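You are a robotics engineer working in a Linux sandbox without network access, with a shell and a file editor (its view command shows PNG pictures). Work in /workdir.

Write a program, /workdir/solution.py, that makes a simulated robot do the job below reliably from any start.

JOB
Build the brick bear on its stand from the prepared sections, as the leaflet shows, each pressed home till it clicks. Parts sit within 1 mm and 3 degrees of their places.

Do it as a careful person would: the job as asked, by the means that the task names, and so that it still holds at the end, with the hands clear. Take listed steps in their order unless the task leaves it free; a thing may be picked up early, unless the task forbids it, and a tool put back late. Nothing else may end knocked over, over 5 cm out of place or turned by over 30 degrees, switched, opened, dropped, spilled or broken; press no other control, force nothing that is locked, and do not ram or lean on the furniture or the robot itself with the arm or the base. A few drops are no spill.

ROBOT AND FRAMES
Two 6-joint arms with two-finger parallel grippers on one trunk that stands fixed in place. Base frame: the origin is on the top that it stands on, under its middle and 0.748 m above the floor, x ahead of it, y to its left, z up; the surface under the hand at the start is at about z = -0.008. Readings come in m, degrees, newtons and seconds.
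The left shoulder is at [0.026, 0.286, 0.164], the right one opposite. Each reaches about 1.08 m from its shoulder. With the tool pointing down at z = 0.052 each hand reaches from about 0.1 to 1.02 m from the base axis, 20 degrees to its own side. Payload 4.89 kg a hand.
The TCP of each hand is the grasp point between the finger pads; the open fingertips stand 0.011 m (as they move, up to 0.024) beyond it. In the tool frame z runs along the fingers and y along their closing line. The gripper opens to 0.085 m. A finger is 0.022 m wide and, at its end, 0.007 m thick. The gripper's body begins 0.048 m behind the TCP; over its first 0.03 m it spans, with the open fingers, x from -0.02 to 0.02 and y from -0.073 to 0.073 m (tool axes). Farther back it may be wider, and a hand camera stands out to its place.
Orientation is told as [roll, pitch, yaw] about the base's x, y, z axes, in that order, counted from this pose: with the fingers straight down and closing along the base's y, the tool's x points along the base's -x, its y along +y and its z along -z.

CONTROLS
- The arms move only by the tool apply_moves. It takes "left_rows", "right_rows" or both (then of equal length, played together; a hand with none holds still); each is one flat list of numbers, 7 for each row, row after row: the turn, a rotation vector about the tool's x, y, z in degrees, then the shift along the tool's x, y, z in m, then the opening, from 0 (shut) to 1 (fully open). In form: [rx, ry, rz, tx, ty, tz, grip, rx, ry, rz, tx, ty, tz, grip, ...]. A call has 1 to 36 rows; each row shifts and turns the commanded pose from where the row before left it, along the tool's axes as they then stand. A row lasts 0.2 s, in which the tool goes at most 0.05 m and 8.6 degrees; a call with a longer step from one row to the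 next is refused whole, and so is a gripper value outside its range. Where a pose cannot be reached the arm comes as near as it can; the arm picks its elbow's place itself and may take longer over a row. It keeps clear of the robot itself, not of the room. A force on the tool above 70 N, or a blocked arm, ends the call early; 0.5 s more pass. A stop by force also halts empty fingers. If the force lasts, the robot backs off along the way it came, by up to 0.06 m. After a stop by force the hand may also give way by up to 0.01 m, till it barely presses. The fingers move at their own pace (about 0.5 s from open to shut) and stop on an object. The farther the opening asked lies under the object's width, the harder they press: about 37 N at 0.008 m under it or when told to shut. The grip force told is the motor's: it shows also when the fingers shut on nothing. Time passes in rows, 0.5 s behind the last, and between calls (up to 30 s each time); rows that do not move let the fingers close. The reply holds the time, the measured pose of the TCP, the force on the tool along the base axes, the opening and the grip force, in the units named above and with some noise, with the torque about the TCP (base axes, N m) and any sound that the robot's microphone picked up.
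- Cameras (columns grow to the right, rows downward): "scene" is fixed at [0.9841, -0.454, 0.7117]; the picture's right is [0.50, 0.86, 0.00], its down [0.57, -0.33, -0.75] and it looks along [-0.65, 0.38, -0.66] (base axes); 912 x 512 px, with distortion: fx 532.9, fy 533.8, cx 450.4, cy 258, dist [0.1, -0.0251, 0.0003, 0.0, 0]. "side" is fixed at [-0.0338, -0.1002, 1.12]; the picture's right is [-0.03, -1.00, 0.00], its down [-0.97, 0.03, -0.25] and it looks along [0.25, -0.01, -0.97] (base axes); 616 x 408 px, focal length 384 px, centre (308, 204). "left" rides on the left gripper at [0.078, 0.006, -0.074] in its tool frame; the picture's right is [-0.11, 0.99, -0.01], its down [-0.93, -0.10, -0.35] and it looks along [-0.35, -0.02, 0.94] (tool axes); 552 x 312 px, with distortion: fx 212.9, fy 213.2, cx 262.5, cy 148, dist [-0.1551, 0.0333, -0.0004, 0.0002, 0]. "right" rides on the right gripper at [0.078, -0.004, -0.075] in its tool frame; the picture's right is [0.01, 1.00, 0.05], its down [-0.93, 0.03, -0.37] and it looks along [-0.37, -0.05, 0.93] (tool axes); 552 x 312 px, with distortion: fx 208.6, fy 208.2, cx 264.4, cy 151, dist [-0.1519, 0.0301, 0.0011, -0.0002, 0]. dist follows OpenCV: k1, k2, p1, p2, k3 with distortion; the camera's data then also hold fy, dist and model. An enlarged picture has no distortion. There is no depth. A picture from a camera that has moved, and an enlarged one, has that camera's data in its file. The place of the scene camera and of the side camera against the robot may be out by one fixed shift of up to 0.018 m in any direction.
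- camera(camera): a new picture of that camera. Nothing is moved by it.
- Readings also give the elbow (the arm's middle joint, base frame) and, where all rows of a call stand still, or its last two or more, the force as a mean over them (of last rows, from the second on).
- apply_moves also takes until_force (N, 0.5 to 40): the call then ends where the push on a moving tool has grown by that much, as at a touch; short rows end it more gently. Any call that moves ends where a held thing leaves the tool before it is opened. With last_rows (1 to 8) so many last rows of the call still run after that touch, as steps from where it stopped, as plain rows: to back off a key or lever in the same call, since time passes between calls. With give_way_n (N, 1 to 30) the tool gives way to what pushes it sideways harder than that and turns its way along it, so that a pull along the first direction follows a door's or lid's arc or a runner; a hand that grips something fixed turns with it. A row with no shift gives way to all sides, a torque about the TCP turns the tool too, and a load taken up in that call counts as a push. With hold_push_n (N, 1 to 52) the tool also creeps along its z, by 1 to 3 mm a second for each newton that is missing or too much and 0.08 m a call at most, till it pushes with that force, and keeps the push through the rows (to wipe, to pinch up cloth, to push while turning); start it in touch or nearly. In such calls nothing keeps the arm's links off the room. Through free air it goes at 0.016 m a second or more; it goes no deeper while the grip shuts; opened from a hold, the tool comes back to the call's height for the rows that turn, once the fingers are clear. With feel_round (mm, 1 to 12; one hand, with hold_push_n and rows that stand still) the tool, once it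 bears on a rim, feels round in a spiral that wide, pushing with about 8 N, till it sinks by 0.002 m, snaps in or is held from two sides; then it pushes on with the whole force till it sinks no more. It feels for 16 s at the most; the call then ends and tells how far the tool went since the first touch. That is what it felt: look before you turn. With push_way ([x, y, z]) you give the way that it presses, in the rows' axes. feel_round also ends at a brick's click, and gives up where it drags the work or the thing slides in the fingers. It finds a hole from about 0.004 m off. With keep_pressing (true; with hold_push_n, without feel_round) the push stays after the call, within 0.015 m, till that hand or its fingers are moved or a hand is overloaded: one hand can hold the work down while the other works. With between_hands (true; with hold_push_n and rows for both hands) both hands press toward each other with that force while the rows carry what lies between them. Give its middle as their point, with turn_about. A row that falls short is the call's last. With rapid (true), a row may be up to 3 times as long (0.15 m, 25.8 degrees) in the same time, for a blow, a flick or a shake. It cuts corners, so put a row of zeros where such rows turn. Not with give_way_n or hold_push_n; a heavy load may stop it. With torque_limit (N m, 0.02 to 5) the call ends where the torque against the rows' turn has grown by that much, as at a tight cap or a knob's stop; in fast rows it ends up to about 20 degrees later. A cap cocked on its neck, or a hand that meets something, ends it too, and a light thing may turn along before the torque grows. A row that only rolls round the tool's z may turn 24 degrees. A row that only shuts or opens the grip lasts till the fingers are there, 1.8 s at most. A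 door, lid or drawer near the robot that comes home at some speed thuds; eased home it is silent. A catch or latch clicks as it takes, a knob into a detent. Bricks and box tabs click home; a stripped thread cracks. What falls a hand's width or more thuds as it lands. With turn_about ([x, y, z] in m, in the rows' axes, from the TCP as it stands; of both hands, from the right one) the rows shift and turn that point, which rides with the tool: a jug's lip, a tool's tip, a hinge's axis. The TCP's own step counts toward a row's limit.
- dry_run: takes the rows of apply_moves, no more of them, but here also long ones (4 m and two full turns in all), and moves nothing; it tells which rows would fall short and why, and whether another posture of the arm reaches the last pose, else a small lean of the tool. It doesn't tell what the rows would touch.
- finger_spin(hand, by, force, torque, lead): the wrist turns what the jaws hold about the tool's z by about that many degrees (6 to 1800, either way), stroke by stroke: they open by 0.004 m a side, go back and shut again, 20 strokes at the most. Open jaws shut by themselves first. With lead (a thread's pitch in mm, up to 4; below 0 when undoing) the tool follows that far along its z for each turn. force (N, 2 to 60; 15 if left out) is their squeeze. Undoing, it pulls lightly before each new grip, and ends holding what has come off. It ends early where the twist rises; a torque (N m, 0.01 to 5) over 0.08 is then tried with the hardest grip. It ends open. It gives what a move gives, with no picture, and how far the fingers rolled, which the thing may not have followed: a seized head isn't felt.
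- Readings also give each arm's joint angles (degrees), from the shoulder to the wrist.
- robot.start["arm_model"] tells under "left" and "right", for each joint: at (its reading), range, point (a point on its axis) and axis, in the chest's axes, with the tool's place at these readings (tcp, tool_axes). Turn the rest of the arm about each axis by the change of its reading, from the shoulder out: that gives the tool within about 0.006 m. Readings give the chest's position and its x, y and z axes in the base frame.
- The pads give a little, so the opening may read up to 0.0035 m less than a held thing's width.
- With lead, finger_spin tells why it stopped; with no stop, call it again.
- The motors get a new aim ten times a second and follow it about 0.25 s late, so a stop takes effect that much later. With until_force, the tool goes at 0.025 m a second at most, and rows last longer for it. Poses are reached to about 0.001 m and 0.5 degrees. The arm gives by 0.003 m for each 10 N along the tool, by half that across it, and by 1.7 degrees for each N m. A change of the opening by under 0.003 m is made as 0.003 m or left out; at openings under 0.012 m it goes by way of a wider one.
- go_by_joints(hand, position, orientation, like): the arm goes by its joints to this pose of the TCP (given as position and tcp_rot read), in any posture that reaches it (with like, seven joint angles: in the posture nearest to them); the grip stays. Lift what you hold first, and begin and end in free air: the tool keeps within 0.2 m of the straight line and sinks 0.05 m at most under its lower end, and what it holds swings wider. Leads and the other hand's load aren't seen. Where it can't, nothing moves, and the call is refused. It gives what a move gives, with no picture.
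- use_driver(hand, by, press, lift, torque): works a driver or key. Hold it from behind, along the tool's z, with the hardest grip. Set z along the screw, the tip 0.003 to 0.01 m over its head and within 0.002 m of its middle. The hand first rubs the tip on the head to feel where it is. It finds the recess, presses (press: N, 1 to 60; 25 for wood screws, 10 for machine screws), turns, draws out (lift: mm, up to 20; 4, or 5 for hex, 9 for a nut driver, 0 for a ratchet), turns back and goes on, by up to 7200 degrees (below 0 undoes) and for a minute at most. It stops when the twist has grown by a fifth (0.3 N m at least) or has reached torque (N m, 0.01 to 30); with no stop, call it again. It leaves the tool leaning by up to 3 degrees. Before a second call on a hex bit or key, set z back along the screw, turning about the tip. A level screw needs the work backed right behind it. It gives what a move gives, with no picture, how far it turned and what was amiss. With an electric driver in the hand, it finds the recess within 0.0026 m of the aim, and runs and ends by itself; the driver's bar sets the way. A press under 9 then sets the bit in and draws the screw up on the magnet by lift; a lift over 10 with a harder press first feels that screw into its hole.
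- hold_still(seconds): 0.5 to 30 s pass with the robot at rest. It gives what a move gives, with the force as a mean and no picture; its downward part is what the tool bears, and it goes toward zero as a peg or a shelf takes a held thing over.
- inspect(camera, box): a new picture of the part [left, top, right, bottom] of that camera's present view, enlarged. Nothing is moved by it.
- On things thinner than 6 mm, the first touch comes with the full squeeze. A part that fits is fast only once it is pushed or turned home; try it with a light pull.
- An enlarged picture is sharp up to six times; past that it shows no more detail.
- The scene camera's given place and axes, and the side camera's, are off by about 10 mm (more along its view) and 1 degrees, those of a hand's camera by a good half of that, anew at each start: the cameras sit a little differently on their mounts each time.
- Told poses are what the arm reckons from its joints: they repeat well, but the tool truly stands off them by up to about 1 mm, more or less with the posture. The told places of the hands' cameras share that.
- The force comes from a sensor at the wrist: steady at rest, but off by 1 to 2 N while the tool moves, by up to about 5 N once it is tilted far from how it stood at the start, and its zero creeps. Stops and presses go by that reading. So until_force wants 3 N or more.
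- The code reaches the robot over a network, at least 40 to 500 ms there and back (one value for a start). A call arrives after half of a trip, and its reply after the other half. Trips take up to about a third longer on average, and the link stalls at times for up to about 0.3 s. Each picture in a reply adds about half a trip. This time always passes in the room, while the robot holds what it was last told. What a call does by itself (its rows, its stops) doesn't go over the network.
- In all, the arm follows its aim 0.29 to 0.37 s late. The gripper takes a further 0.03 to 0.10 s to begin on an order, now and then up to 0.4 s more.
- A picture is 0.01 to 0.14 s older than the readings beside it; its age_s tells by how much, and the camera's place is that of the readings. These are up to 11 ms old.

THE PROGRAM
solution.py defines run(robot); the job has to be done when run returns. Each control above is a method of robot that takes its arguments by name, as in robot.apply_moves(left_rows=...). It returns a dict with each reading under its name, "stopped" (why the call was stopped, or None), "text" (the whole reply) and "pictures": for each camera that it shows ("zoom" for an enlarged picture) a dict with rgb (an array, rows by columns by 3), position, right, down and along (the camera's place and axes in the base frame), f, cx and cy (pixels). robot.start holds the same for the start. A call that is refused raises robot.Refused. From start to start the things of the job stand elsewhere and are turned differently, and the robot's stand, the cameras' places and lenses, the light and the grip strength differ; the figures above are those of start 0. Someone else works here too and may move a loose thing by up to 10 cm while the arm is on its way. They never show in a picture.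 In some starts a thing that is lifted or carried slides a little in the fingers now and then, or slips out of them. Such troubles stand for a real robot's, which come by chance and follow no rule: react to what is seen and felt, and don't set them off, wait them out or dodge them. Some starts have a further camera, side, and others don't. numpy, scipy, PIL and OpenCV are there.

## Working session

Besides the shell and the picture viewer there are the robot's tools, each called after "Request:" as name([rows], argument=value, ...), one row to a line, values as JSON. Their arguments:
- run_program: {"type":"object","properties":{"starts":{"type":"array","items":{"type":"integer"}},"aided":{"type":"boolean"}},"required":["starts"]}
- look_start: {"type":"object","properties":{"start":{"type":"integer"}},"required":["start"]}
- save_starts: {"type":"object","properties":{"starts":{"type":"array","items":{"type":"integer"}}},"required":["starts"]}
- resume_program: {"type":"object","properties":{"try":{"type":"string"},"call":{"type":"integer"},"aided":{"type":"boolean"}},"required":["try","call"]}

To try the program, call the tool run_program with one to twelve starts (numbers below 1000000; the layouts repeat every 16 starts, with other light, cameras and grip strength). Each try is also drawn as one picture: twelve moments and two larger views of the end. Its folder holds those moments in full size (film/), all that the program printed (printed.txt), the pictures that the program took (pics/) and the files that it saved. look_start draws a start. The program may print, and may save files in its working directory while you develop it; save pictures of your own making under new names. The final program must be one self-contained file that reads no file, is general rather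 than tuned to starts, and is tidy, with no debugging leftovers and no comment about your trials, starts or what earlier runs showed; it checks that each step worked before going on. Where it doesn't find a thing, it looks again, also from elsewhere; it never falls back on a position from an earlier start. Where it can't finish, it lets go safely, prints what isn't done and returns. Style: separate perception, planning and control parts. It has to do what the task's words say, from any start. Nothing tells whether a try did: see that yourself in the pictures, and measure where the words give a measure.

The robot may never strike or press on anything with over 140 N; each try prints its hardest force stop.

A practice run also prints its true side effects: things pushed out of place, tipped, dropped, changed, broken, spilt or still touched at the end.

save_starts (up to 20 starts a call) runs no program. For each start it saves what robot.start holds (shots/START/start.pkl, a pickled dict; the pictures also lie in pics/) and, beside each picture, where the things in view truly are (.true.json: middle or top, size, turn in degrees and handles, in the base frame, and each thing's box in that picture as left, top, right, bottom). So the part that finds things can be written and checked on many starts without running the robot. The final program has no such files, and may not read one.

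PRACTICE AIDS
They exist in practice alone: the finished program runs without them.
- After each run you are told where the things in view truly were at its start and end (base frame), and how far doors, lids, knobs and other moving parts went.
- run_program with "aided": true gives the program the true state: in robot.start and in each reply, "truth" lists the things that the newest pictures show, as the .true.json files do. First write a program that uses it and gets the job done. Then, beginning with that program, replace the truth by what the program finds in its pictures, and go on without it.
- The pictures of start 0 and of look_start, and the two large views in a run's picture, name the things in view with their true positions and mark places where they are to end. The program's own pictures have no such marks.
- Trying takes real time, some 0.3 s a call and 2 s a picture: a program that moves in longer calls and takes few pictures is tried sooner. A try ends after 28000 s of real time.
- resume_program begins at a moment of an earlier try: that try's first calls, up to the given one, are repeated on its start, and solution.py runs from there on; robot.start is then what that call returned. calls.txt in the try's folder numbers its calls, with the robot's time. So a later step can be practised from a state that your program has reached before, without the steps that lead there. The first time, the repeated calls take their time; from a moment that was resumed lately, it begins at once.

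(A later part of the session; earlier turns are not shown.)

```bash
cd /workdir; cat src/f_plan.py src/i_build.py
```

```text
# ======================================================================================
# Planning: what stands where, grasps and routes
# ======================================================================================

HOVER = 0.06
SWING_ROOM = 0.035
LEANS = (0, 18, -18, 35, -35, 55)  # about the closing line; the camera allows less on its side

# Grasps from above: the turn of the closing line from the shape's y, the middle, the fingertips' height, the width.
SEAT_GRASPS = {BOOT: (0, 0, -8, 3, 48), LEG: (0, 0, 0, 3.5, 32), HIP: (0, 0, 0, 3, 48), CHEST: (0, 0, 0, 3, 48),
               SCARF: (90, 0, 0, 3.2, 48), ARM: (0, -2.5, 0, 3.2, 16), HEAD: (0, 0, 0, 28.8, 48),
               EAR: (0, -3, 0, 3.5, 16), HAT: (0, 0, 0, 3, 32)}
# Where shut fingers press on a section if not on the studs in its middle: over the joint, where it overhangs.
TAMP_SPOTS = {ARM: (-13 * MM, 0, 2 * COURSE), EAR: (-4 * MM, 0, 3 * COURSE), HAT: (0, 0, 4 * COURSE)}


@dataclass(eq=False)
class Thing:
    """A shape at a pose."""
    shape: object
    pose: np.ndarray

    @property
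    def corners(self):
        return transform(self.pose, self.shape.corners)

    @property
    def middle(self):
        return transform(self.pose, self.shape.middle)

    def stands_at(self, level):
        return tilt_of(self.pose) < 2 and abs(self.pose[2, 3] - level) < 3 * MM

    def like_poses(self):
        pace = 360 // self.shape.symmetry if tilt_of(self.pose) < 2 else 360
        return [turned(self.pose, angle) for angle in range(0, 360, pace)]


class Leaflet:
    """The sheet that leans back from its foot line, with its prop, as a flight of boxes."""

    def __init__(self, width):
        half, heights = width / 2 + 0.02, np.linspace(0, 0.67 * width, 21)
        self.boxes = np.array([[(0.6 * low - 0.006, -half, 0), (0.5 * width, half, high + 0.01)]
                               for low, high in zip(heights, heights[1:])])


class Scene:
    """What is known of the table and of the things on it.

    The upset shapes are those that may no longer stand upright, each with the point where it was last seen.
    """

    def __init__(self):
        self.level, self.parts, self.bear, self.leaflet, self.rough, self.upset = 0.0, [], None, None, [], {}

    def things(self, without=()):
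        return [thing for thing in (*self.parts, self.bear, self.leaflet) if thing and thing not in without]

    def solids(self, margin=0.0, without=()):
        return [(grown(POST, margin), np.eye(4))] + [(grown(thing.shape.boxes, margin), thing.pose)
                                                     for thing in self.things(without)]

    def loose(self, shape):
        return [part for part in self.parts if part.shape is shape]

    def forget(self, part):
        self.parts = [other for other in self.parts if other is not part]

    def doubt(self, thing):
        self.upset[thing.shape] = np.append(thing.middle[:2], self.level)

    def relevel(self, level):
        for thing in self.things():
            thing.pose = raised(thing.pose, level - self.level)
        self.level = level

    def before_step(self, index):
        """The scene as it will be when the steps before the given one are done."""
        later = Scene()
        later.level, later.leaflet, later.bear = self.level, self.leaflet, Thing(bear_after(index), self.bear.pose)
        later.parts = [part for part in self.parts if any(step.shape is part.shape for step in STEPS[index:])]
        return later

    def standing(self, view, pose):
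        """An upright pose, moved along the line of sight until it stands on the table."""
        eye = view.pose[:3, 3]
        sight = pose[:3, 3] - eye
        return frame(eye + sight * (self.level - eye[2]) / sight[2], turn("z", yaw_of(pose)))

    def sighted(self, shape, pose, view):
        if view.mount.gauged or tilt_of(pose) > 20:
            return Thing(shape, pose)
        thing = Thing(shape, self.standing(view, pose))
        self.rough.append((thing, view, inverse(view.pose) @ pose))
        return thing

    def note(self, body):
        thing = self.sighted(body.shape, body.pose, body.views[0])
        if isinstance(body.shape, Assembly):
            self.bear = thing
        else:
            same = body.shape.radius if body.shape in self.upset else 0.04
            self.parts = [part for part in self.parts if np.linalg.norm(part.middle - thing.middle)
                          > (same if part.shape is thing.shape else 0.015)] + [thing]
        return thing

    def note_leaflet(self, view, ends):
        x, y, _ = ends[1] - ends[0]
        pose = frame(ends.mean(axis=0), turn("z", np.degrees(np.arctan2(-x, y))))
        self.leaflet = self.sighted(Leaflet(np.hypot(x, y)), pose, view)

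    def regauge(self):
        """Corrects what was seen before the table's level and the camera's mount were known."""
        for thing, view, seen in self.rough:
            thing.pose = self.standing(view, view.pose @ seen)
        self.rough = [(thing, view, seen) for thing, view, seen in self.rough if not view.mount.gauged]

    def touches(self, balls, margin, without=()):
        for boxes, pose in self.solids(without=without):
            points, reach = transform(inverse(pose), balls[:, :3]), balls[:, 3] + margin
            near = box_distance(points, *bounds(boxes)) <= reach
            if (box_distance(points[near, None], boxes[:, 0], boxes[:, 1]) <= reach[near, None]).any():
                return True
        return (balls[:, 2] - balls[:, 3]).min() < self.level + 0.5 * MM

    def free_spots(self):
        """Spots of the table between the two arms, the roomiest first."""
        spots = np.array(list(itertools.product(np.arange(0.2, 0.5, 0.02), np.arange(-0.26, 0.27, 0.02), [self.level])))
        room = np.full(len(spots), 1.0)
        for thing in self.things():
            distance = box_distance(transform(inverse(thing.pose), spots), *bounds(thing.shape.boxes))
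            room = np.minimum(room, distance / (0.07 if thing in self.parts else 0.11))
        order = np.argsort(np.linalg.norm(spots[:, :2] - spots[:, :2].mean(axis=0), axis=1) - room)
        return spots[order[room[order] > 0.5]]


@dataclass(eq=False)
class Grasp:
    """The tool's pose in the axes of the shape that it takes, the width between the pads, and how poor the hold is."""
    tool: np.ndarray
    width: float
    cost: float = 0.0


def grasps_from_above(angle, x, y, tips, width):
    return [Grasp(raised(tool_down(np.array([x, y, tips]) * MM, angle + flip), tip_reach(width * MM)), width * MM)
            for flip in (0, 180)]


def pinch(shape, tips):
    """The grasp with the fingertips at a pose in a shape's axes, or None if the pads would not bear on it squarely."""
    points = transform(inverse(tips), shape.skin)
    points = points[(np.abs(points[:, 0]) < FINGER_WIDTH / 2) & (-36 * MM < points[:, 2]) & (points[:, 2] < 0)]
    if not len(points):
        return None
    low, high = points[:, 1].min(), points[:, 1].max()
    one, other = (points[np.abs(points[:, 1] - side) < 0.5 * MM][:, ::2] for side in (low, high))
    shared = np.minimum(one.max(axis=0), other.max(axis=0)) - np.maximum(one.min(axis=0), other.min(axis=0))
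    if shared.min() < 3 * MM or shared.max() < 8 * MM or high - low > FULL_OPENING - 4 * MM:
        return None
    return Grasp(tips @ frame((0, (low + high) / 2, -tip_reach(high - low))), high - low)


def setting_leans(shape, held):
    """The tool's leans for setting a held shape down, each with a cost: low if it lands gently and nearly upright."""
    def cost(lean):
        downs = [(turn("y", lean + miss) @ held[:3, :3])[2] for miss in (0, -7, 7)]
        footings = np.array([shape.footing_from(down) for down in downs])
        return (angle_between(footings, DOWN) + 1.5 * angle_between(footings, downs[0])).max()

    flat = np.degrees(np.arctan2(*(shape.footings @ held[:3, :3].T)[:, ::2].T))
    return sorted((cost(lean), lean) for lean in {*LEANS, *np.clip(np.round(-flat), min(LEANS), max(LEANS))})


def moving_grasps(part):
    """All grasps by which a part can be moved; those from which it can be tipped toward upright cost least."""
    low, high = part.corners[:, 2].min(), part.corners[:, 2].max()
    axes, grasps = list(part.pose[:3, :3].T), []
    if abs(part.pose[2, :2]).min() > 0.3:
        axes.append(unit(np.cross(part.pose[:3, 2], DOWN)))
    for closing, lean in itertools.product([side * axis for axis in axes for side in (1, -1)], LEANS):
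        if abs(closing[2]) > 0.6:
            continue
        across = unit(np.cross(closing, DOWN))
        rotation = np.column_stack([across, closing, np.cross(across, closing)]) @ turn("y", lean)
        landing, _ = setting_leans(part.shape, frame(rotation=rotation.T) @ part.pose)[0]
        cost = 0.03 * landing + abs(closing[2]) + 0.5 * abs(closing @ part.pose[:3, 2])
        lift = FINGER_WIDTH / 2 * abs(rotation[2, 0])
        for aside, height in itertools.product((0, 10, -10, 20, -20), (max(low + 3 * MM, high - 0.024), high - 0.012)):
            position = np.append((part.middle + aside * MM * across)[:2], max(height, low + 3 * MM) + lift)
            if grasp := pinch(part.shape, inverse(part.pose) @ frame(position, rotation)):
                grasp.cost = cost + 0.015 * abs(aside) + 15 * (height - high)
                grasps.append(grasp)
    return grasps


class Planner:
    """Finds ways for one hand that keep clear of the scene; the robot's dry run has the last word on reach."""

    def __init__(self, hand, scene):
        self.hand, self.linkage, self.scene = hand, hand.linkage, scene

    def clear(self, poses, margin, opening=None, without=()):
        """Whether the arm, the hand and its load keep off the scene, leaving out the given things."""
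        hand = self.hand
        points = hand_points(round(max(hand.opening, hand.width) if opening is None else opening, 3))
        if hand.load and hand.load not in without:
            points = np.vstack([points, transform(hand.load.pose, hand.load.shape.points[::3])])
        links = [self.linkage.balls(pose) for pose in poses]
        if any(balls is None for balls in links):
            return False
        balls = np.vstack(links + [transform(pose, points) @ np.eye(3, 4) for pose in poses])
        return not self.scene.touches(balls, margin, without)

    def ladder(self, pose):
        """A pose and those straight above it, as far up as the way is free."""
        rungs = [pose]
        for height in (0.04, 0.1, 0.17, 0.25, 0.34):
            if pose[2, 3] + height > 0.5 or not self.clear(self.linkage.way(rungs[-1], raised(pose, height), 0.02), MM):
                break
            rungs.append(raised(pose, height))
        return rungs

    def spares_bear(self, poses):
        """Whether the load, if any, would miss the bear even if it swung round in the fingers."""
        load, scene = self.hand.load, self.scene
        if not load:
            return True
        balls = np.array([(*transform(pose, load.middle), load.shape.radius) for pose in poses])
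        return not scene.touches(balls, 15 * MM, [*scene.parts, scene.leaflet])

    def route(self, goal, then=(), first=()):
        """Poses up, across and down to a goal from which the further poses are in reach too, or None."""
        start, way = (self.hand.aim, *first)[-1], self.linkage.way
        if any(self.linkage.joints(pose) is None for pose in (goal, *then)) or not self.clear([goal], 2 * MM):
            return None
        swings = (True,) if self.linkage.cuts_base(start, goal) else (False, True)
        crossings = sorted(itertools.product(self.ladder(start), self.ladder(goal), swings),
                           key=lambda crossing: crossing[0][2, 3] ** 2 + crossing[1][2, 3] ** 2)
        refused = []
        for tight, (up, over, swing) in itertools.product((False, True), crossings):
            if (over[2, 3], swing) in refused:
                continue
            across = way(up, over, 0.02, swing=swing)
            if self.clear(across, 6 * MM) if tight else self.spares_bear(across) and self.clear(across, 18 * MM):
                poses = [*first, *way(start, up), *way(up, over, swing=swing), *way(over, goal)]
                if self.hand.reaches(poses, list(then)):
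                    return poses
                refused.append((over[2, 3], swing))
                if len(refused) == 5:
                    break
        return None

    def detour(self, goal):
        """A route that begins with a step to any side, for a hand that is hemmed in, or None."""
        for length, direction in itertools.product((0.04, 0.1), unit(NEIGHBOURS)):
            first = self.linkage.way(self.hand.aim, shifted(self.hand.aim, length * direction), 0.02)
            if self.clear(first, 0.5 * MM) and (route := self.route(goal, first=first)):
                return route
        return None

    def sees(self, pose, part):
        eye, corners = (pose @ self.hand.bracket)[:3, 3], part.corners - 6 * MM * DOWN
        return hidden(corners, eye, self.scene.solids(without=[part])).mean() < 0.25

    def viewpoint(self, point, height, rolls, aside=0.0):
        """A route to a pose from which the camera sees a point, at the first of the rolls that will do."""
        hand, (radius, bearing, _) = self.hand, self.linkage.polar(point)
        for back, extra, roll in itertools.product((0, -0.06, 0.04), (0, 0.04, 0.1), rolls):
            position = self.linkage.around_base(np.clip(radius, 0.32, 0.78), bearing, height + extra)
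            pose = self.linkage.pose(position, wrap(roll)) @ frame((back, aside, 0))
            pixel = hand.lens.project(transform(inverse(pose @ hand.bracket), point))
            if hand.lens.shows(pixel, 0.15 * hand.lens.size) and (route := self.route(pose)):
                return route
        return None

    def opening_for(self, tool, width):
        """How far the fingers can be open on their way down to a grasp, or None if they have no room."""
        way = [raised(tool, height) for height in (0, 0.007, 0.015, 0.03, 0.045, HOVER)]
        openings = [min(width + slack, FULL_OPENING) for slack in (14 * MM, 7 * MM, 4 * MM)]
        return next((opening for opening in openings if self.clear(way, 1.2 * MM, opening)), None)

    def pick(self, parts, grasps):
        """A part and the tool's pose for the best of the grasps on it that the hand can get to, or None."""
        options = [(part, grasp, pose @ grasp.tool) for part in parts for grasp in grasps for pose in part.like_poses()]
        options.sort(key=lambda option: option[1].cost + self.linkage.strain(option[2]))
        barred = []
        for part, grasp, tool in options:
            above = raised(tool, HOVER)
            if (not any(other is part and gap(pose, tool)[1] < 1 for other, pose in barred)
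                    and self.opening_for(tool, grasp.width) and self.sees(above, part)):
                if self.route(above, [tool]):
                    return part, tool
< truncated lines 297-404 >
...rt that should be in the hand's view, and looks round for it if it is gone."""
        if body := self.crew.examine(hand, part):
            return body
        self.scene.forget(part)
        self.crew.look_for(part)
        raise Setback(f"the {part.shape.name} is not where it was")

    def aim_at(self, hand, part, planned, grasps):
        """Measures a part from above, and gives the grasp and the tool's pose that come nearest to the planned one."""
        self.crew.go(hand, raised(planned, HOVER))
        before, part.pose = part.pose, self.locate(hand, part).pose
        if part.shape is HEAD and tilt_of(before) < 2 and gap(turned(part.pose, 180), before)[1] < 30:
            part.pose = turned(part.pose, 180)
        options = [(grasp, pose @ grasp.tool) for grasp in grasps or moving_grasps(part) for pose in part.like_poses()]
        for grasp, tool in sorted(options, key=lambda option: np.dot(gap(option[1], planned), (1, MM))):
            distance, angle = gap(tool, planned)
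            if distance < 0.015 and angle < 12 and (opening := hand.plan.opening_for(tool, grasp.width)):
                hand.opening = opening
                return grasp, tool
        raise Setback(f"the {part.shape.name} lies otherwise than was planned for")

    def pick_up(self, hand, part, planned, grasps=None):
        """Takes a part by one of the given grasps, or by any that will move it."""
        crew, shape = self.crew, part.shape
        grasp, tool = self.aim_at(hand, part, planned, grasps)
        hand.move(raised(tool, HOVER - 0.015))
        if hand.feel_to(tool, 5 * MM, 8):
            self.scene.doubt(part)
            crew.rise(hand)
            crew.search(crew.around(part.middle), lambda: True)
            raise Setback(f"the fingers met something on their way to the {shape.name}")
        hand.send([tool] * 2)
        miss, opening = inverse(hand.pose) @ tool, hand.opening
        hand.set_opening(0)
        if abs(hand.width - grasp.width) > 3 * MM:
            self.scene.doubt(part)
            hand.set_opening(opening)
            raise Setback(f"the fingers did not close well on the {shape.name}")
        self.scene.forget(part)
        centred = frame(miss[:3, 3] * (1, 0, 1), turn("y", to_rotvec(miss[:3, :3])[1]))
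        hand.load, hand.taken_at = Thing(shape, centred @ inverse(grasp.tool)), tool
        hand.move(raised(tool, HOVER), 0.015, rest=0)

    def put_down(self, hand):
        """Sets the load on a free spot, or else back where it was. An early touch may be one on an unseen thing."""
        shape, avoid = hand.load.shape, [hand.aim[:3, 3]]
        for last_try in (False, False, True):
            hand.check_load()
            tool = hand.plan.put_down(avoid)
            tool = hand.taken_at if tool is None else tool
            self.crew.go(hand, raised(tool, HOVER))
            if not hand.feel_to(raised(tool, 12 * MM), 5 * MM, 6):
                hand.feel_to(raised(tool, -4 * MM), 1 * MM, 4)
                break
            if last_try or hand.width < 3 * MM:
                break
            hand.move(raised(tool, HOVER), 0.015)
            avoid.append(tool[:3, 3])
        if hand.width < 3 * MM:
            raise Setback(f"the {shape.name} slipped out of the fingers")
        self.scene.parts.append(Thing(shape, shape.settled(hand.pose @ hand.load.pose, self.scene.level)))
        hand.release()
        self.crew.rise(hand)

    def ferry(self, parts):
        """Takes one of the parts with either hand and sets it on a roomy spot that both can reach."""
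        pairs = sorted(itertools.product(self.crew.hands, parts),
                       key=lambda pair: pair[0].linkage.stretch(pair[1].middle) + 0.1 * pair[0].parked)
        for leeway, (hand, part) in itertools.product((1.2, np.inf), pairs):
            self.crew.use(hand)
            grasps = sorted(moving_grasps(part), key=lambda grasp: grasp.cost)
            if choice := hand.plan.pick([part], [grasp for grasp in grasps if grasp.cost < grasps[0].cost + leeway]):
                self.pick_up(hand, *choice)
                self.put_down(hand)
                return True
        return False

    def will_be_awkward(self, part):
        """Whether no seating hand will get at a part once the bear has grown up to its step."""
        index = max(index for index, step in enumerate(STEPS) if step.shape is part.shape)
        plans = [Planner(hand, self.scene.before_step(index)) for hand in self.seating_hands()]
        return not any(plan.pick([part], plan.seat_grasps(STEPS[index])) for plan in plans)

    def bring_awkward_parts(self, judged):
        """Moves the parts that would later be hard to get at, while the bear is not yet in the way."""
        self.crew.use(None)
        awkward = [part for part in self.scene.parts if part not in judged and self.will_be_awkward(part)]
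        judged.update(part for part in self.scene.parts if part not in awkward)
        for part in awkward:
            self.ferry([part])

    def take(self, step, parts):
        """Takes one of the upright parts as it has to be held for a step, and gives the hand, or None."""
        for hand, grasps in self.seaters(step):
            ready = [part for part in parts if part.shape is not HEAD or self.look_at_face(hand, part)]
            if choice := hand.plan.pick(ready, grasps):
                self.pick_up(hand, *choice, grasps)
                return hand
        return None

    def fetch(self, step):
        """The hand that holds the step's section, ready to seat it. What has fallen is first stood up again."""
        crew, scene = self.crew, self.scene
        if step.shape in crew.missing():
            crew.find_part(step.shape)
        for _ in range(5):
            parts = scene.loose(step.shape)
            fallen = [part for part in parts if not part.stands_at(scene.level)]
            if not fallen:
                self.secure()
                if hand := self.take(step, scene.loose(step.shape)):
                    return hand
            parts = fallen or parts
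            neighbours = [other for other in scene.parts if other not in parts
                          and any(np.linalg.norm(other.middle - part.middle) < 0.1 for part in parts)]
            if not (self.ferry(parts) or self.ferry(neighbours)):
                scene.forget(parts[0])
                crew.look_for(parts[0])
                break
        raise Setback(f"no hand can take the {step.shape.name} to its seat")

    def sight_seat(self, hand, step):
        """Carries the load to above the bear and measures both; gives the pose where the load belongs."""
        top = Assembly([(shape, place) for shape, place in self.scene.bear.shape.members
                        if place[2, 3] + shape.high[2] > step.place[2, 3] - 0.015])
        for needed in (0.62, 0.55, 0.48):
            bear = self.scene.bear
            look, _, _ = hand.plan.seat_poses(step, hand.load.pose)
            self.crew.go(hand, raised(look, SWING_ROOM))
            if not hand.check_load():
                raise Setback(f"the {step.shape.name} slid in the fingers")
            hand.move(look, 0.015, rest=3)
            view = hand.look(transform(bear.pose, top.corners))
            spread = [2 * MM, 2 * MM, 0.5 * MM, 0.1, 0.1, 2]
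            body = fit_edges([Body(top, bear.pose, spread, [view], pivot=step.place[:3, 3])], 4 * MM)
            if body.support > needed:
                bear.pose = frame((*body.pose[:2, 3], self.scene.level), turn("z", yaw_of(body.pose)))
                return body.pose @ step.place
            self.crew.find_bear()
        raise Setback("the seat could not be made out")

    def insert(self, hand, step, goal):
        """Lowers the load onto its seat and tells whether it found the studs."""
        shape, to_tool = step.shape, inverse(hand.load.pose)
        above = raised(goal, self.scene.bear.shape.high[2] - step.place[2, 3] + 0.02)
        outward = frame((MM * (shape is ARM), 0, 0))
        entry = 3.5 * MM + EAR.high[2] * (shape is HAT)
        hand.move(above @ outward @ outward @ to_tool, 0.02)
        if hand.feel_to(raised(goal, entry + 4 * MM) @ outward @ outward @ to_tool, 4 * MM, 5):
            raise Setback(f"the {shape.name} met something above its seat")
        if not hand.check_load():
            raise Setback(f"the {shape.name} slid in the fingers")
        touch = Touch(hand, goal @ to_tool)
        touch.hover(raised(goal, entry) @ outward @ to_tool)
        touch.bear()
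        sideways, forward, both = goal[:3, :1].T, goal[:3, 1:2].T, goal[:3, :2].T
        if touch.find_gap(sideways) and touch.find_studs(17 if shape in (HIP, CHEST, SCARF, HEAD) else 9,
                                                         forward if shape is HAT else both,
                                                         forward if shape in (ARM, HAT) else both):
            return True
        touch.back_off(entry)
        hand.move(at_height(hand.aim, (above @ to_tool)[2, 3]), 5 * MM)
        return False

    def tamp(self, hand, step):
        """Presses a section home from above with shut fingers, and tells whether it then lies as low as it should."""
        tool = hand.plan.tamp_pose(step, yaw_of(hand.aim))
        hand.move(at_height(hand.aim, max(tool[2, 3] + 5 * MM, hand.aim[2, 3])), 0.012, rest=0)
        hand.move(at_height(tool, hand.aim[2, 3]), rest=1)
        hand.set_opening(0)
        if hand.width > 3 * MM:
            hand.release()
            self.crew.rise(hand)
            return False
        touch, home = Touch(hand, tool), False
        firm, most = (15, 26) if step.shape in (ARM, EAR) else (24, 33)
        with suppress(Setback):
            touch.hover(raised(tool, 4 * MM))
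            touch.bear()
            touch.press(lambda: most if self.open_joints else firm)
            home = -2.5 * MM < touch.offset[2] < (1.2 * MM if touch.clicked else 0.7 * MM)
        self.crew.rise(hand)
        return home

    def view_section(self, hand, step):
        """The fit of a section near its place on the bear and how far it is off that place, or None."""
        bear, roll = self.scene.bear, hand.linkage.roll(hand.aim)
        part = Thing(step.shape, bear.pose @ step.place)
        under = Assembly([(shape, place) for shape, place in bear.shape.members if place is not step.place
                          and -0.015 < place[2, 3] + shape.high[2] - step.place[2, 3] < 0.03])
        others = [(shape.boxes, bear.pose @ place) for shape, place in bear.shape.members if place is not step.place]
        for change in (0, 90, -90):
            rolls = roll + change + np.array([0, 180, 30, -30])
            if route := hand.plan.viewpoint(part.middle, bear.corners[:, 2].max() + 0.04, rolls):
                hand.follow(route)
                view = hand.look(part.corners, 20 * MM)
                fingers = view.screens
                view.screens = fingers + others + [(grown(step.shape.boxes, MM), part.pose)]
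                seat = fit_edges([Body(under, bear.pose, [MM, MM, 0.3 * MM, 0.1, 0.1, 0.5], [view])], 2 * MM)
                view.screens = fingers + others
                body = fit_edges([Body(step.shape, part.pose, [2 * MM] * 3 + [1, 1, 3], [view])], 3 * MM)
                if body.support > 0.55:
                    return body, gap(seat.pose @ step.place, body.pose)
        return None

    def press_home(self, hand, step):
        """Lets go of a section that sits on its studs, presses it home and makes sure that it is."""
        scene, done = self.scene, self.crew.done
        hand.release()
        scene.bear.shape = bear_after(done + 1)
        if self.tamp(hand, step):
            return
        seen = self.view_section(hand, step)
        if seen and self.microphone.clicked and seen[1][0] < 1.5 * MM and seen[1][1] < 3:
            return
        scene.bear.shape = bear_after(done)
        scene.doubt(Thing(step.shape, scene.bear.pose @ step.place))
        if seen:
            scene.parts.append(Thing(step.shape, seen[0].pose))
        raise Setback(f"the {step.name} did not go home")

    def secure(self):
        """Presses once more on the sections that can be reached, for as long as a joint is open."""
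        if self.open_joints:
            hand = self.seating_hands()[0]
            self.crew.use(hand)
            self.crew.find_bear()
            for step in reversed(STEPS[:self.crew.done]):
                if self.open_joints and (route := hand.plan.tamp_route(step)):
                    hand.follow(route)
                    self.tamp(hand, step)
        self.microphone.shut_before = self.microphone.shut

    def build(self, step):
        self.scene.bear.shape = bear_after(self.crew.done)
        hand = self.fetch(step)
        try:
            if not any(self.insert(hand, step, self.sight_seat(hand, step)) for _ in range(2)):
                raise Setback(f"the {step.name} did not find its studs")
        except Setback:
            if not self.microphone.clicked:
                raise
        self.press_home(hand, step)
        self.crew.done += 1

    def let_go(self):
        """Gets the hands clear of the work, and stands what they hold on the table."""
        for hand in self.crew.hands:
            self.crew.get_clear(hand)
            if hand.load:
                part = Thing(hand.load.shape, hand.aim @ hand.load.pose)
                self.scene.doubt(part)
                if hand.width > 3 * MM:
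                    self.put_down(hand)
                else:
                    hand.load, hand.opening = None, FULL_OPENING
                    self.crew.look_for(part)

    def persist(self, action, *arguments):
        """Does an action with empty hands, and begins it anew after a setback."""
        for _ in range(ATTEMPTS):
            try:
                self.let_go()
                return action(*arguments)
            except (Setback, self.robot.Refused) as setback:
                print(f"Setback: {setback}.")
        raise Setback("there were too many setbacks in a row")

    def work(self):
        crew = self.crew
        self.persist(crew.survey)
        for hand in crew.busy_first():
            self.persist(crew.gauge, hand)
        with suppress(Setback):
            self.persist(self.bring_awkward_parts, set())
        for step in STEPS:
            self.persist(self.build, step)
            print(f"The {step.name} is home.")
        self.persist(self.secure)

    def withdraw(self):
        self.persist(self.crew.use, None)


def run(robot):
    builder = Builder(robot)
    for stage in (builder.work, builder.withdraw):
        try:
            stage()
        except Setback as setback:
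            print(f"Giving up: {setback}.")
    missing = [step.name for step in STEPS[builder.crew.done:]]
    if builder.crew.done and builder.open_joints:
        missing.append("a joint that was not heard to click shut")
    print(f"Not done: {', '.join(missing)}." if missing else "The bear is built.")
```

```bash
cd /workdir; grep -an "scarf\|etback\|Trouble" runs/039_start5011/log.txt | cut -c1-150 | head -40; ls runs/039_start5011/ | head -50
```

```text
13:19 id 9 [402.0, 275.0] 10 0 ('scarf', ([423.9, 285.4, -11.0], 6.6, 0.7), '0.77 3.25')
73:299 part scarf ([434.9, 287.9, -8.9], 5.9, 0.0) AWKWARD
98:404 ## Setback: the fingers did not close well on the ear.
100:437 part scarf ([434.9, 287.9, -9.2], 5.9, 0.0) AWKWARD
122:478 ## Setback: the ear is not where it was.
127:508 part scarf ([434.9, 287.9, -9.2], 5.9, 0.0) AWKWARD
395:1154 STEP scarf
399:1181 id 81 [423.0, 299.0] 6 1 ('scarf', ([434.1, 286.8, -6.3], 5.7, 1.0), '0.95 3.25')
402:1181 ## Setback: no hand can take the scarf to its seat.
403:1185 STEP scarf
407:1206 id 83 [422.0, 298.0] 6 1 ('scarf', ([434.3, 286.7, -6.1], 5.7, 0.8), '0.94 3.21')
410:1206 ## Setback: no hand can take the scarf to its seat.
411:1211 STEP scarf
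415:1232 id 85 [422.0, 298.0] 6 1 ('scarf', ([435.7, 289.0, -6.1], 6.0, 5.7), '0.88 3.35')
418:1232 ## Setback: no hand can take the scarf to its seat.
419:1236 STEP scarf
423:1256 id 87 [423.0, 299.0] 6 1 ('scarf', ([435.4, 288.9, -6.4], 6.0, 5.1), '0.88 3.35')
426:1256 ## Setback: no hand can take the scarf to its seat.
427:1261 STEP scarf
431:1281 id 89 [423.0, 299.0] 6 1 ('scarf', ([435.6, 288.8, -6.4], 6.0, 5.2), '0.91 3.35')
434:1281 ## Setback: no hand can take the scarf to its seat.
435:1286 STEP scarf
439:1306 id 91 [423.0, 299.0] 6 1 ('scarf', ([436.2, 289.2, -5.6], 5.5, 6.7), '0.89 3.35')
442:1306 ## Setback: no hand can take the scarf to its seat.
443:1311 STEP scarf
447:1331 id 93 [421.0, 297.0] 6 1 ('scarf', ([436.4, 289.3, -5.3], 5.6, 7.4), '0.89 3.34')
450:1331 ## Setback: no hand can take the scarf to its seat.
451:1336 STEP scarf
455:1356 id 95 [421.0, 297.0] 6 1 ('scarf', ([433.8, 286.8, -6.2], 6.2, 2.6), '0.95 3.24')
458:1356 ## Setback: no hand can take the scarf to its seat.
459:1360 STEP scarf
463:1380 id 97 [422.0, 298.0] 6 1 ('scarf', ([435.4, 289.3, -7.0], 6.3, 3.1), '0.90 3.35')
466:1380 ## Setback: no hand can take the scarf to its seat.
467:1384 STEP scarf
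471:1403 id 99 [421.0, 298.0] 6 1 ('scarf', ([436.7, 290.0, -7.5], 5.8, 2.9), '0.92 3.35')
474:1403 ## Setback: no hand can take the scarf to its seat.
475:1408 STEP scarf
479:1427 id 101 [422.0, 298.0] 6 1 ('scarf', ([435.7, 289.4, -7.0], 6.1, 3.2), '0.95 3.35')
482:1427 ## Setback: no hand can take the scarf to its seat.
483:1431 STEP scarf
calls.txt
film
film.png
log.txt
pics
printed.txt
rec.pkl
snap_00_629.pkl
snap_01_730.pkl
snap_02_811.pkl
snap_03_892.pkl
snap_04_972.pkl
snap_05_1057.pkl
snap_06_1154.pkl
snap_06_1185.pkl
snap_06_1210.pkl
snap_06_1236.pkl
snap_06_1261.pkl
snap_06_1286.pkl
snap_06_1310.pkl
snap_06_1335.pkl
snap_06_1360.pkl
snap_06_1383.pkl
snap_06_1407.pkl
snap_06_1431.pkl
solution.py
```

```bash
cd /workdir; sed -n 292,354p src/f_plan.py; sed -n 1,52p src/i_build.py
```

```text
            above = raised(tool, HOVER)
            if (not any(other is part and gap(pose, tool)[1] < 1 for other, pose in barred)
                    and self.opening_for(tool, grasp.width) and self.sees(above, part)):
                if self.route(above, [tool]):
                    return part, tool
                barred.append((part, tool))
        return None

    def seat_poses(self, step, held):
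        """The tool's poses to look at a section's seat, above the bear's top, and with the section home."""
        bear = self.scene.bear
        home = bear.pose @ step.place @ inverse(held)
        above = raised(home, bear.shape.high[2] - step.place[2, 3] + 0.02)
        return above @ frame((-0.05, 0, 0)), above, home

    def tamp_pose(self, step, facing):
        """The tool's pose with its shut fingertips on a section that is home."""
        spot = TAMP_SPOTS.get(step.shape, (0, 0, step.shape.high[2] + STUD_HEIGHT))
        return raised(tool_down(transform(self.scene.bear.pose @ step.place, spot), facing), tip_reach(0))

    def tamp_route(self, step):
        """A route to above a section that has others beside it, or None if shut fingers cannot get at it."""
        for facing in yaw_of(self.scene.bear.pose) + np.array([90, -90, 0, 180]):
            tool = self.tamp_pose(step, facing)
            if self.clear([raised(tool, 4 * MM)], MM, 0) and (route := self.route(raised(tool, 0.03), [tool])):
                return route
        return None

    def seat_grasps(self, step):
        """The grasps with which this hand could seat a section."""
        grasps, spared = [], [self.scene.bear, *self.scene.loose(step.shape)]
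        for grasp in grasps_from_above(*SEAT_GRASPS[step.shape]):
            look, above, home = self.seat_poses(step, inverse(grasp.tool))
            if (self.clear([look, above, home], 3 * MM, grasp.width + 8 * MM, spared)
                    and abs(self.linkage.roll(home)) < ROLL_LIMIT - 8
                    and self.route(raised(look, SWING_ROOM), [look, raised(above, 0.02), home])):
                grasps.append(grasp)
        return grasps

    def room_to_right(self, tool):
        """Whether the load, set down from a pose, would stand upright or could be taken from its top's side."""
        load = self.hand.load
        part = Thing(load.shape, load.shape.settled(tool @ load.pose, self.scene.level))
        above = tool_down(part.middle + (0, 0, tip_reach(0)), heading_of(part.pose[:, 2]))
        return part.stands_at(self.scene.level) or self.clear([turned(above, min(LEANS), "y")], 6 * MM, without=[load])

    def put_down(self, avoid):
        """The tool's pose that sets its load on a free spot, as upright as can be, or None."""
        load, opening = self.hand.load, min(self.hand.width + 14 * MM, FULL_OPENING)
        leans = [lean for _, lean in setting_leans(load.shape, load.pose)]
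        spots = [spot for spot in self.scene.free_spots()
                 if all(np.linalg.norm((spot - other)[:2]) > 0.06 for other in avoid)]
        spots = spots[:10] + spots[10:100:5]
        facings = sorted((90, -90), key=lambda facing: abs(wrap(facing - yaw_of(self.hand.aim)))) + [180, 0]
        corners = np.vstack([load.corners, box_corners(finger_boxes(self.hand.width))])
        for lean, lenient, spot, facing in itertools.product(leans, (False, True), spots, facings):
            tool = turned(tool_down(spot, facing), lean, "y")
            tool = shifted(tool, spot - (*transform(tool, load.middle)[:2], transform(tool, corners)[:, 2].min()))
            way = [raised(tool, height) for height in np.linspace(4 * MM, HOVER, 5)]
            if ((lenient or self.room_to_right(tool)) and self.clear(way, 6 * MM, opening)
                    and self.route(way[-1], way[:1])):
                return tool
        return None


# ======================================================================================
# Control: building
# ======================================================================================

ATTEMPTS = 12


class Builder:
    def __init__(self, robot):
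        self.robot, self.crew = robot, Crew(robot)
        self.scene, self.microphone = self.crew.scene, self.crew.microphone

    @property
    def open_joints(self):
        """By how many the sections on the stand outnumber the joints that were heard to shut."""
        return max(len(self.scene.bear.shape.members) - 1 - self.microphone.shut, 0)

    def seating_hands(self):
        """The hands that have the stand well within their range, the one at work first."""
        stretch = {hand: hand.linkage.stretch(self.scene.bear.middle) for hand in self.crew.busy_first()}
        return [hand for hand in stretch if stretch[hand] <= max(min(stretch.values()), 0.18)]

    def seaters(self, step):
        """Brings in each hand that can seat a section, with its grasps; one at full stretch only if no other can."""
        handy, found = self.seating_hands(), False
        for hand in dict.fromkeys(handy + self.crew.hands):
            if hand in handy or not found:
                self.crew.use(hand)
                if grasps := hand.plan.seat_grasps(step):
                    found = True
                    yield hand, grasps

    def look_at_face(self, hand, head):
        """Tells the front of the upright head from its back, by a look at whichever of them can be seen."""
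        for askew, back, side in itertools.product((0, 25, -25), (0.04, 0.0), (90, -90)):
            pose = tool_down(head.middle + (0, 0, 0.11), yaw_of(head.pose) + side + askew) @ frame((back, 0, 0))
            if hand.plan.sees(pose, head) and (route := hand.plan.route(pose)):
                hand.follow(route)
                body = self.locate(hand, head)
                facing = head_by_its_eyes(body.views[0], body.pose)
                head.pose = body.pose if facing is None else facing
                standing = head.stands_at(self.scene.level)
                if facing is not None or not standing:
                    return standing
        return False

    def locate(self, hand, part):
        """Measures a part that should be in the hand's view, and looks round for it if it is gone."""
        if body := self.crew.examine(hand, part):
            return body
```

```bash
cd /workdir; sed -n 58,135p runs/039_start5011/log.txt | cut -c1-140; sed -n 393,404p runs/039_start5011/log.txt | cut -c1-140
```

```text
213 id 42 [177.0, -120.0] 1 0 ('bear', ([200.3, -126.0, -9.1], 169.5, 0.5), '0.97 3.04')
219 id 43 [202.0, -130.0] 1 0 ('bear', ([186.7, -116.9, -9.2], 169.5, 0.6), '0.88 2.69')
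225 id 44 [189.0, -114.0] 1 0 ('bear', ([185.9, -132.3, -10.7], 169.2, 1.2), '0.75 3.01')
225 GAUGE [-1.83 8.72 3.73 -0.01 0.29 0.95] level -0.0092 [0.88 0.82 0.97 0.88 0.75] ('bear', np.float64(0.83), ([190.7, -125.3, -9.2], 168.
227 park left
262 ! right row 20 the force on the tool cha None [-0.2 1.1 0.9] [360.1, 100.3, 14.8]
268 id 45 [194.0, -126.0] 1 0 ('bear', ([187.3, -127.8, -5.3], 168.5, 0.2), '0.82 3.03')
272 id 46 [189.0, -124.0] 1 0 ('bear', ([189.2, -127.3, -5.7], 168.4, 0.1), '0.77 2.99')
278 id 47 [190.0, -129.0] 1 0 ('bear', ([191.0, -122.6, -5.8], 168.5, 0.1), '0.91 2.84')
283 id 48 [195.0, -121.0] 1 0 ('bear', ([188.6, -125.9, -7.0], 167.9, 1.2), '0.63 2.95')
289 id 49 [186.0, -124.0] 1 0 ('bear', ([193.6, -127.2, -5.6], 168.5, 0.0), '0.89 2.97')
289 GAUGE [-1.68 1.58 4.01 -0.06 0.31 -0.41] level -0.0089 [0.82 0.77 0.91 0.63 0.89] ('bear', np.float64(0.79), ([190.9, -125.6, -8.9], 168
291 park right
299 part leg ([384.6, -203.2, -8.9], 23.0, 0.0) AWKWARD
299 part ear ([327.7, -112.9, -8.9], 110.4, 0.0)
299 part scarf ([434.9, 287.9, -8.9], 5.9, 0.0) AWKWARD
299 part boot ([163.4, -210.3, -8.9], 82.7, 0.0)
299 part hat ([214.4, 32.6, -8.9], 25.5, 0.0)
299 part ear ([141.7, -301.3, -8.9], 23.8, 0.0) AWKWARD
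299 part hip piece ([181.6, -394.0, -8.9], -172.7, 0.0) AWKWARD
299 part boot ([385.8, -51.8, -8.9], 52.3, 0.0)
299 part leg ([276.2, 52.2, -8.9], 11.4, 0.0)
299 part arm ([434.7, -18.1, -8.9], 91.0, 0.0)
299 part head ([471.3, 163.5, -8.9], -71.3, 0.0) AWKWARD
299 part chest piece ([249.9, 341.5, -8.9], -100.4, 0.0) AWKWARD
299 part arm ([369.1, 9.7, -8.9], 6.4, 0.0)
299 PICK right leg ([384.6, -203.2, -8.9], 23.0, 0.0) roll 9 lean 0 0
321 id 50 [389.0, -201.0] 1 0 ('leg', ([386.4, -204.9, -9.1], 22.9, 0.0), '0.72 3.06')
330 inhand 51 [-0.18 -0.42 -0.04 0. 0.03 0.09]
330 putplan (([359.6, 100.6, 17.2], -90.0), 0, 0)
342 ! right row 17 the force on the tool cha None [-0.7 0.5 1.1] [358.3, 101.1, 17.1]
345 PUT right ([358.7, 100.5, -8.9], 90.0, 0.0)
345 park right
358 dry l 27 row 23: the arm would meet the other arm; short by 0
358 dry l 27 row 23: the arm would meet the other arm; short by 0
358 dry l 27 row 23: the arm would meet the other arm; short by 0
358 dry l 27 row 27: the arm would meet the robot's body; short b
358 dry l 27 row 23: the arm would meet the other arm; short by 0
358 PICK left ear ([141.7, -301.3, -9.2], 23.8, 0.0) roll -97 lean 35 0
395 id 52 [131.0, -305.0] 1 0 ('ear', ([142.9, -299.6, -9.2], 24.1, 0.0), '0.87 2.93')
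404 ## Setback: the fingers did not close well on the ear.
405 park left
437 part scarf ([434.9, 287.9, -9.2], 5.9, 0.0) AWKWARD
437 dry l 27 row 23: the arm would meet the other arm; short by 0
437 part ear ([142.9, -299.6, -9.2], 24.1, 0.0) AWKWARD
437 part hip piece ([181.6, -394.0, -9.2], -172.7, 0.0) AWKWARD
437 part head ([471.3, 163.5, -9.2], -71.3, 0.0) AWKWARD
437 part chest piece ([249.9, 341.5, -9.2], -100.4, 0.0) AWKWARD
437 part leg ([358.7, 100.5, -9.2], 90.0, 0.0)
437 dry l 27 row 23: the arm would meet the other arm; short by 0
437 dry l 27 row 23: the arm would meet the other arm; short by 0
437 dry l 27 row 23: the arm would meet the other arm; short by 0
437 PICK left ear ([142.9, -299.6, -9.2], 24.1, 0.0) roll 7 lean 18 0
474 id 53 [146.0, -307.0] 1 1 None
474 confirm None
478 SCAN ('left', ([142.4, -299.2, 279.7], 114.5, 179.9))
478 spots 54 3
478 id 55 [195.0, -265.0] 10 1 ('ear', ([193.4, -264.6, -8.4], 22.2, 5.4), '0.87 2.85')
478 socket 0.22 175
478 spots 56 2
478 id 56 [-45.0, -580.0] 10 0 None
478 spots 57 2
478 id 57 [568.0, -288.0] 10 0 None
478 spots 58 2
478 ## Setback: the ear is not where it was.
486 park left
486 dry l 35 row 1: the arm would meet the other arm; short by 0.
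486 dry l 25 row 1: the arm would meet the other arm; short by 0.
486 dry l 25 row 3: the arm would meet the other arm; short by 0.
508 part scarf ([434.9, 287.9, -9.2], 5.9, 0.0) AWKWARD
508 part hip piece ([181.6, -394.0, -9.2], -172.7, 0.0) AWKWARD
508 part head ([471.3, 163.5, -9.2], -71.3, 0.0) AWKWARD
508 part chest piece ([249.9, 341.5, -9.2], -100.4, 0.0) AWKWARD
508 part ear ([193.4, -264.6, -8.4], 22.2, 5.4)
508 PICK right hip piece ([181.6, -394.0, -8.9], -172.7, 0.0) roll 23 lean 35 0
529 id 58 [182.0, -394.0] 1 0 None
529 confirm (([181.5, -393.4, -9.5], -173.1, 0.0), '0.68 1.24')
539 inhand 59 [-9.19 0.29 -1.5 -0.19 47.8 -0.3 ]
1153 TAMPED True 1
1153 ## The chest piece is home.
1154 STEP scarf
1154 park left
1181 SCAN ('left', ([435.4, 283.9, 279.4], -128.6, 179.7))
1181 spots 80 1
1181 id 81 [423.0, 299.0] 6 1 ('scarf', ([434.1, 286.8, -6.3], 5.7, 1.0), '0.95 3.25')
1181 socket 0.03 179
1181 spots 82 0
1181 ## Setback: no hand can take the scarf to its seat.
1185 STEP scarf
1185 park left
```

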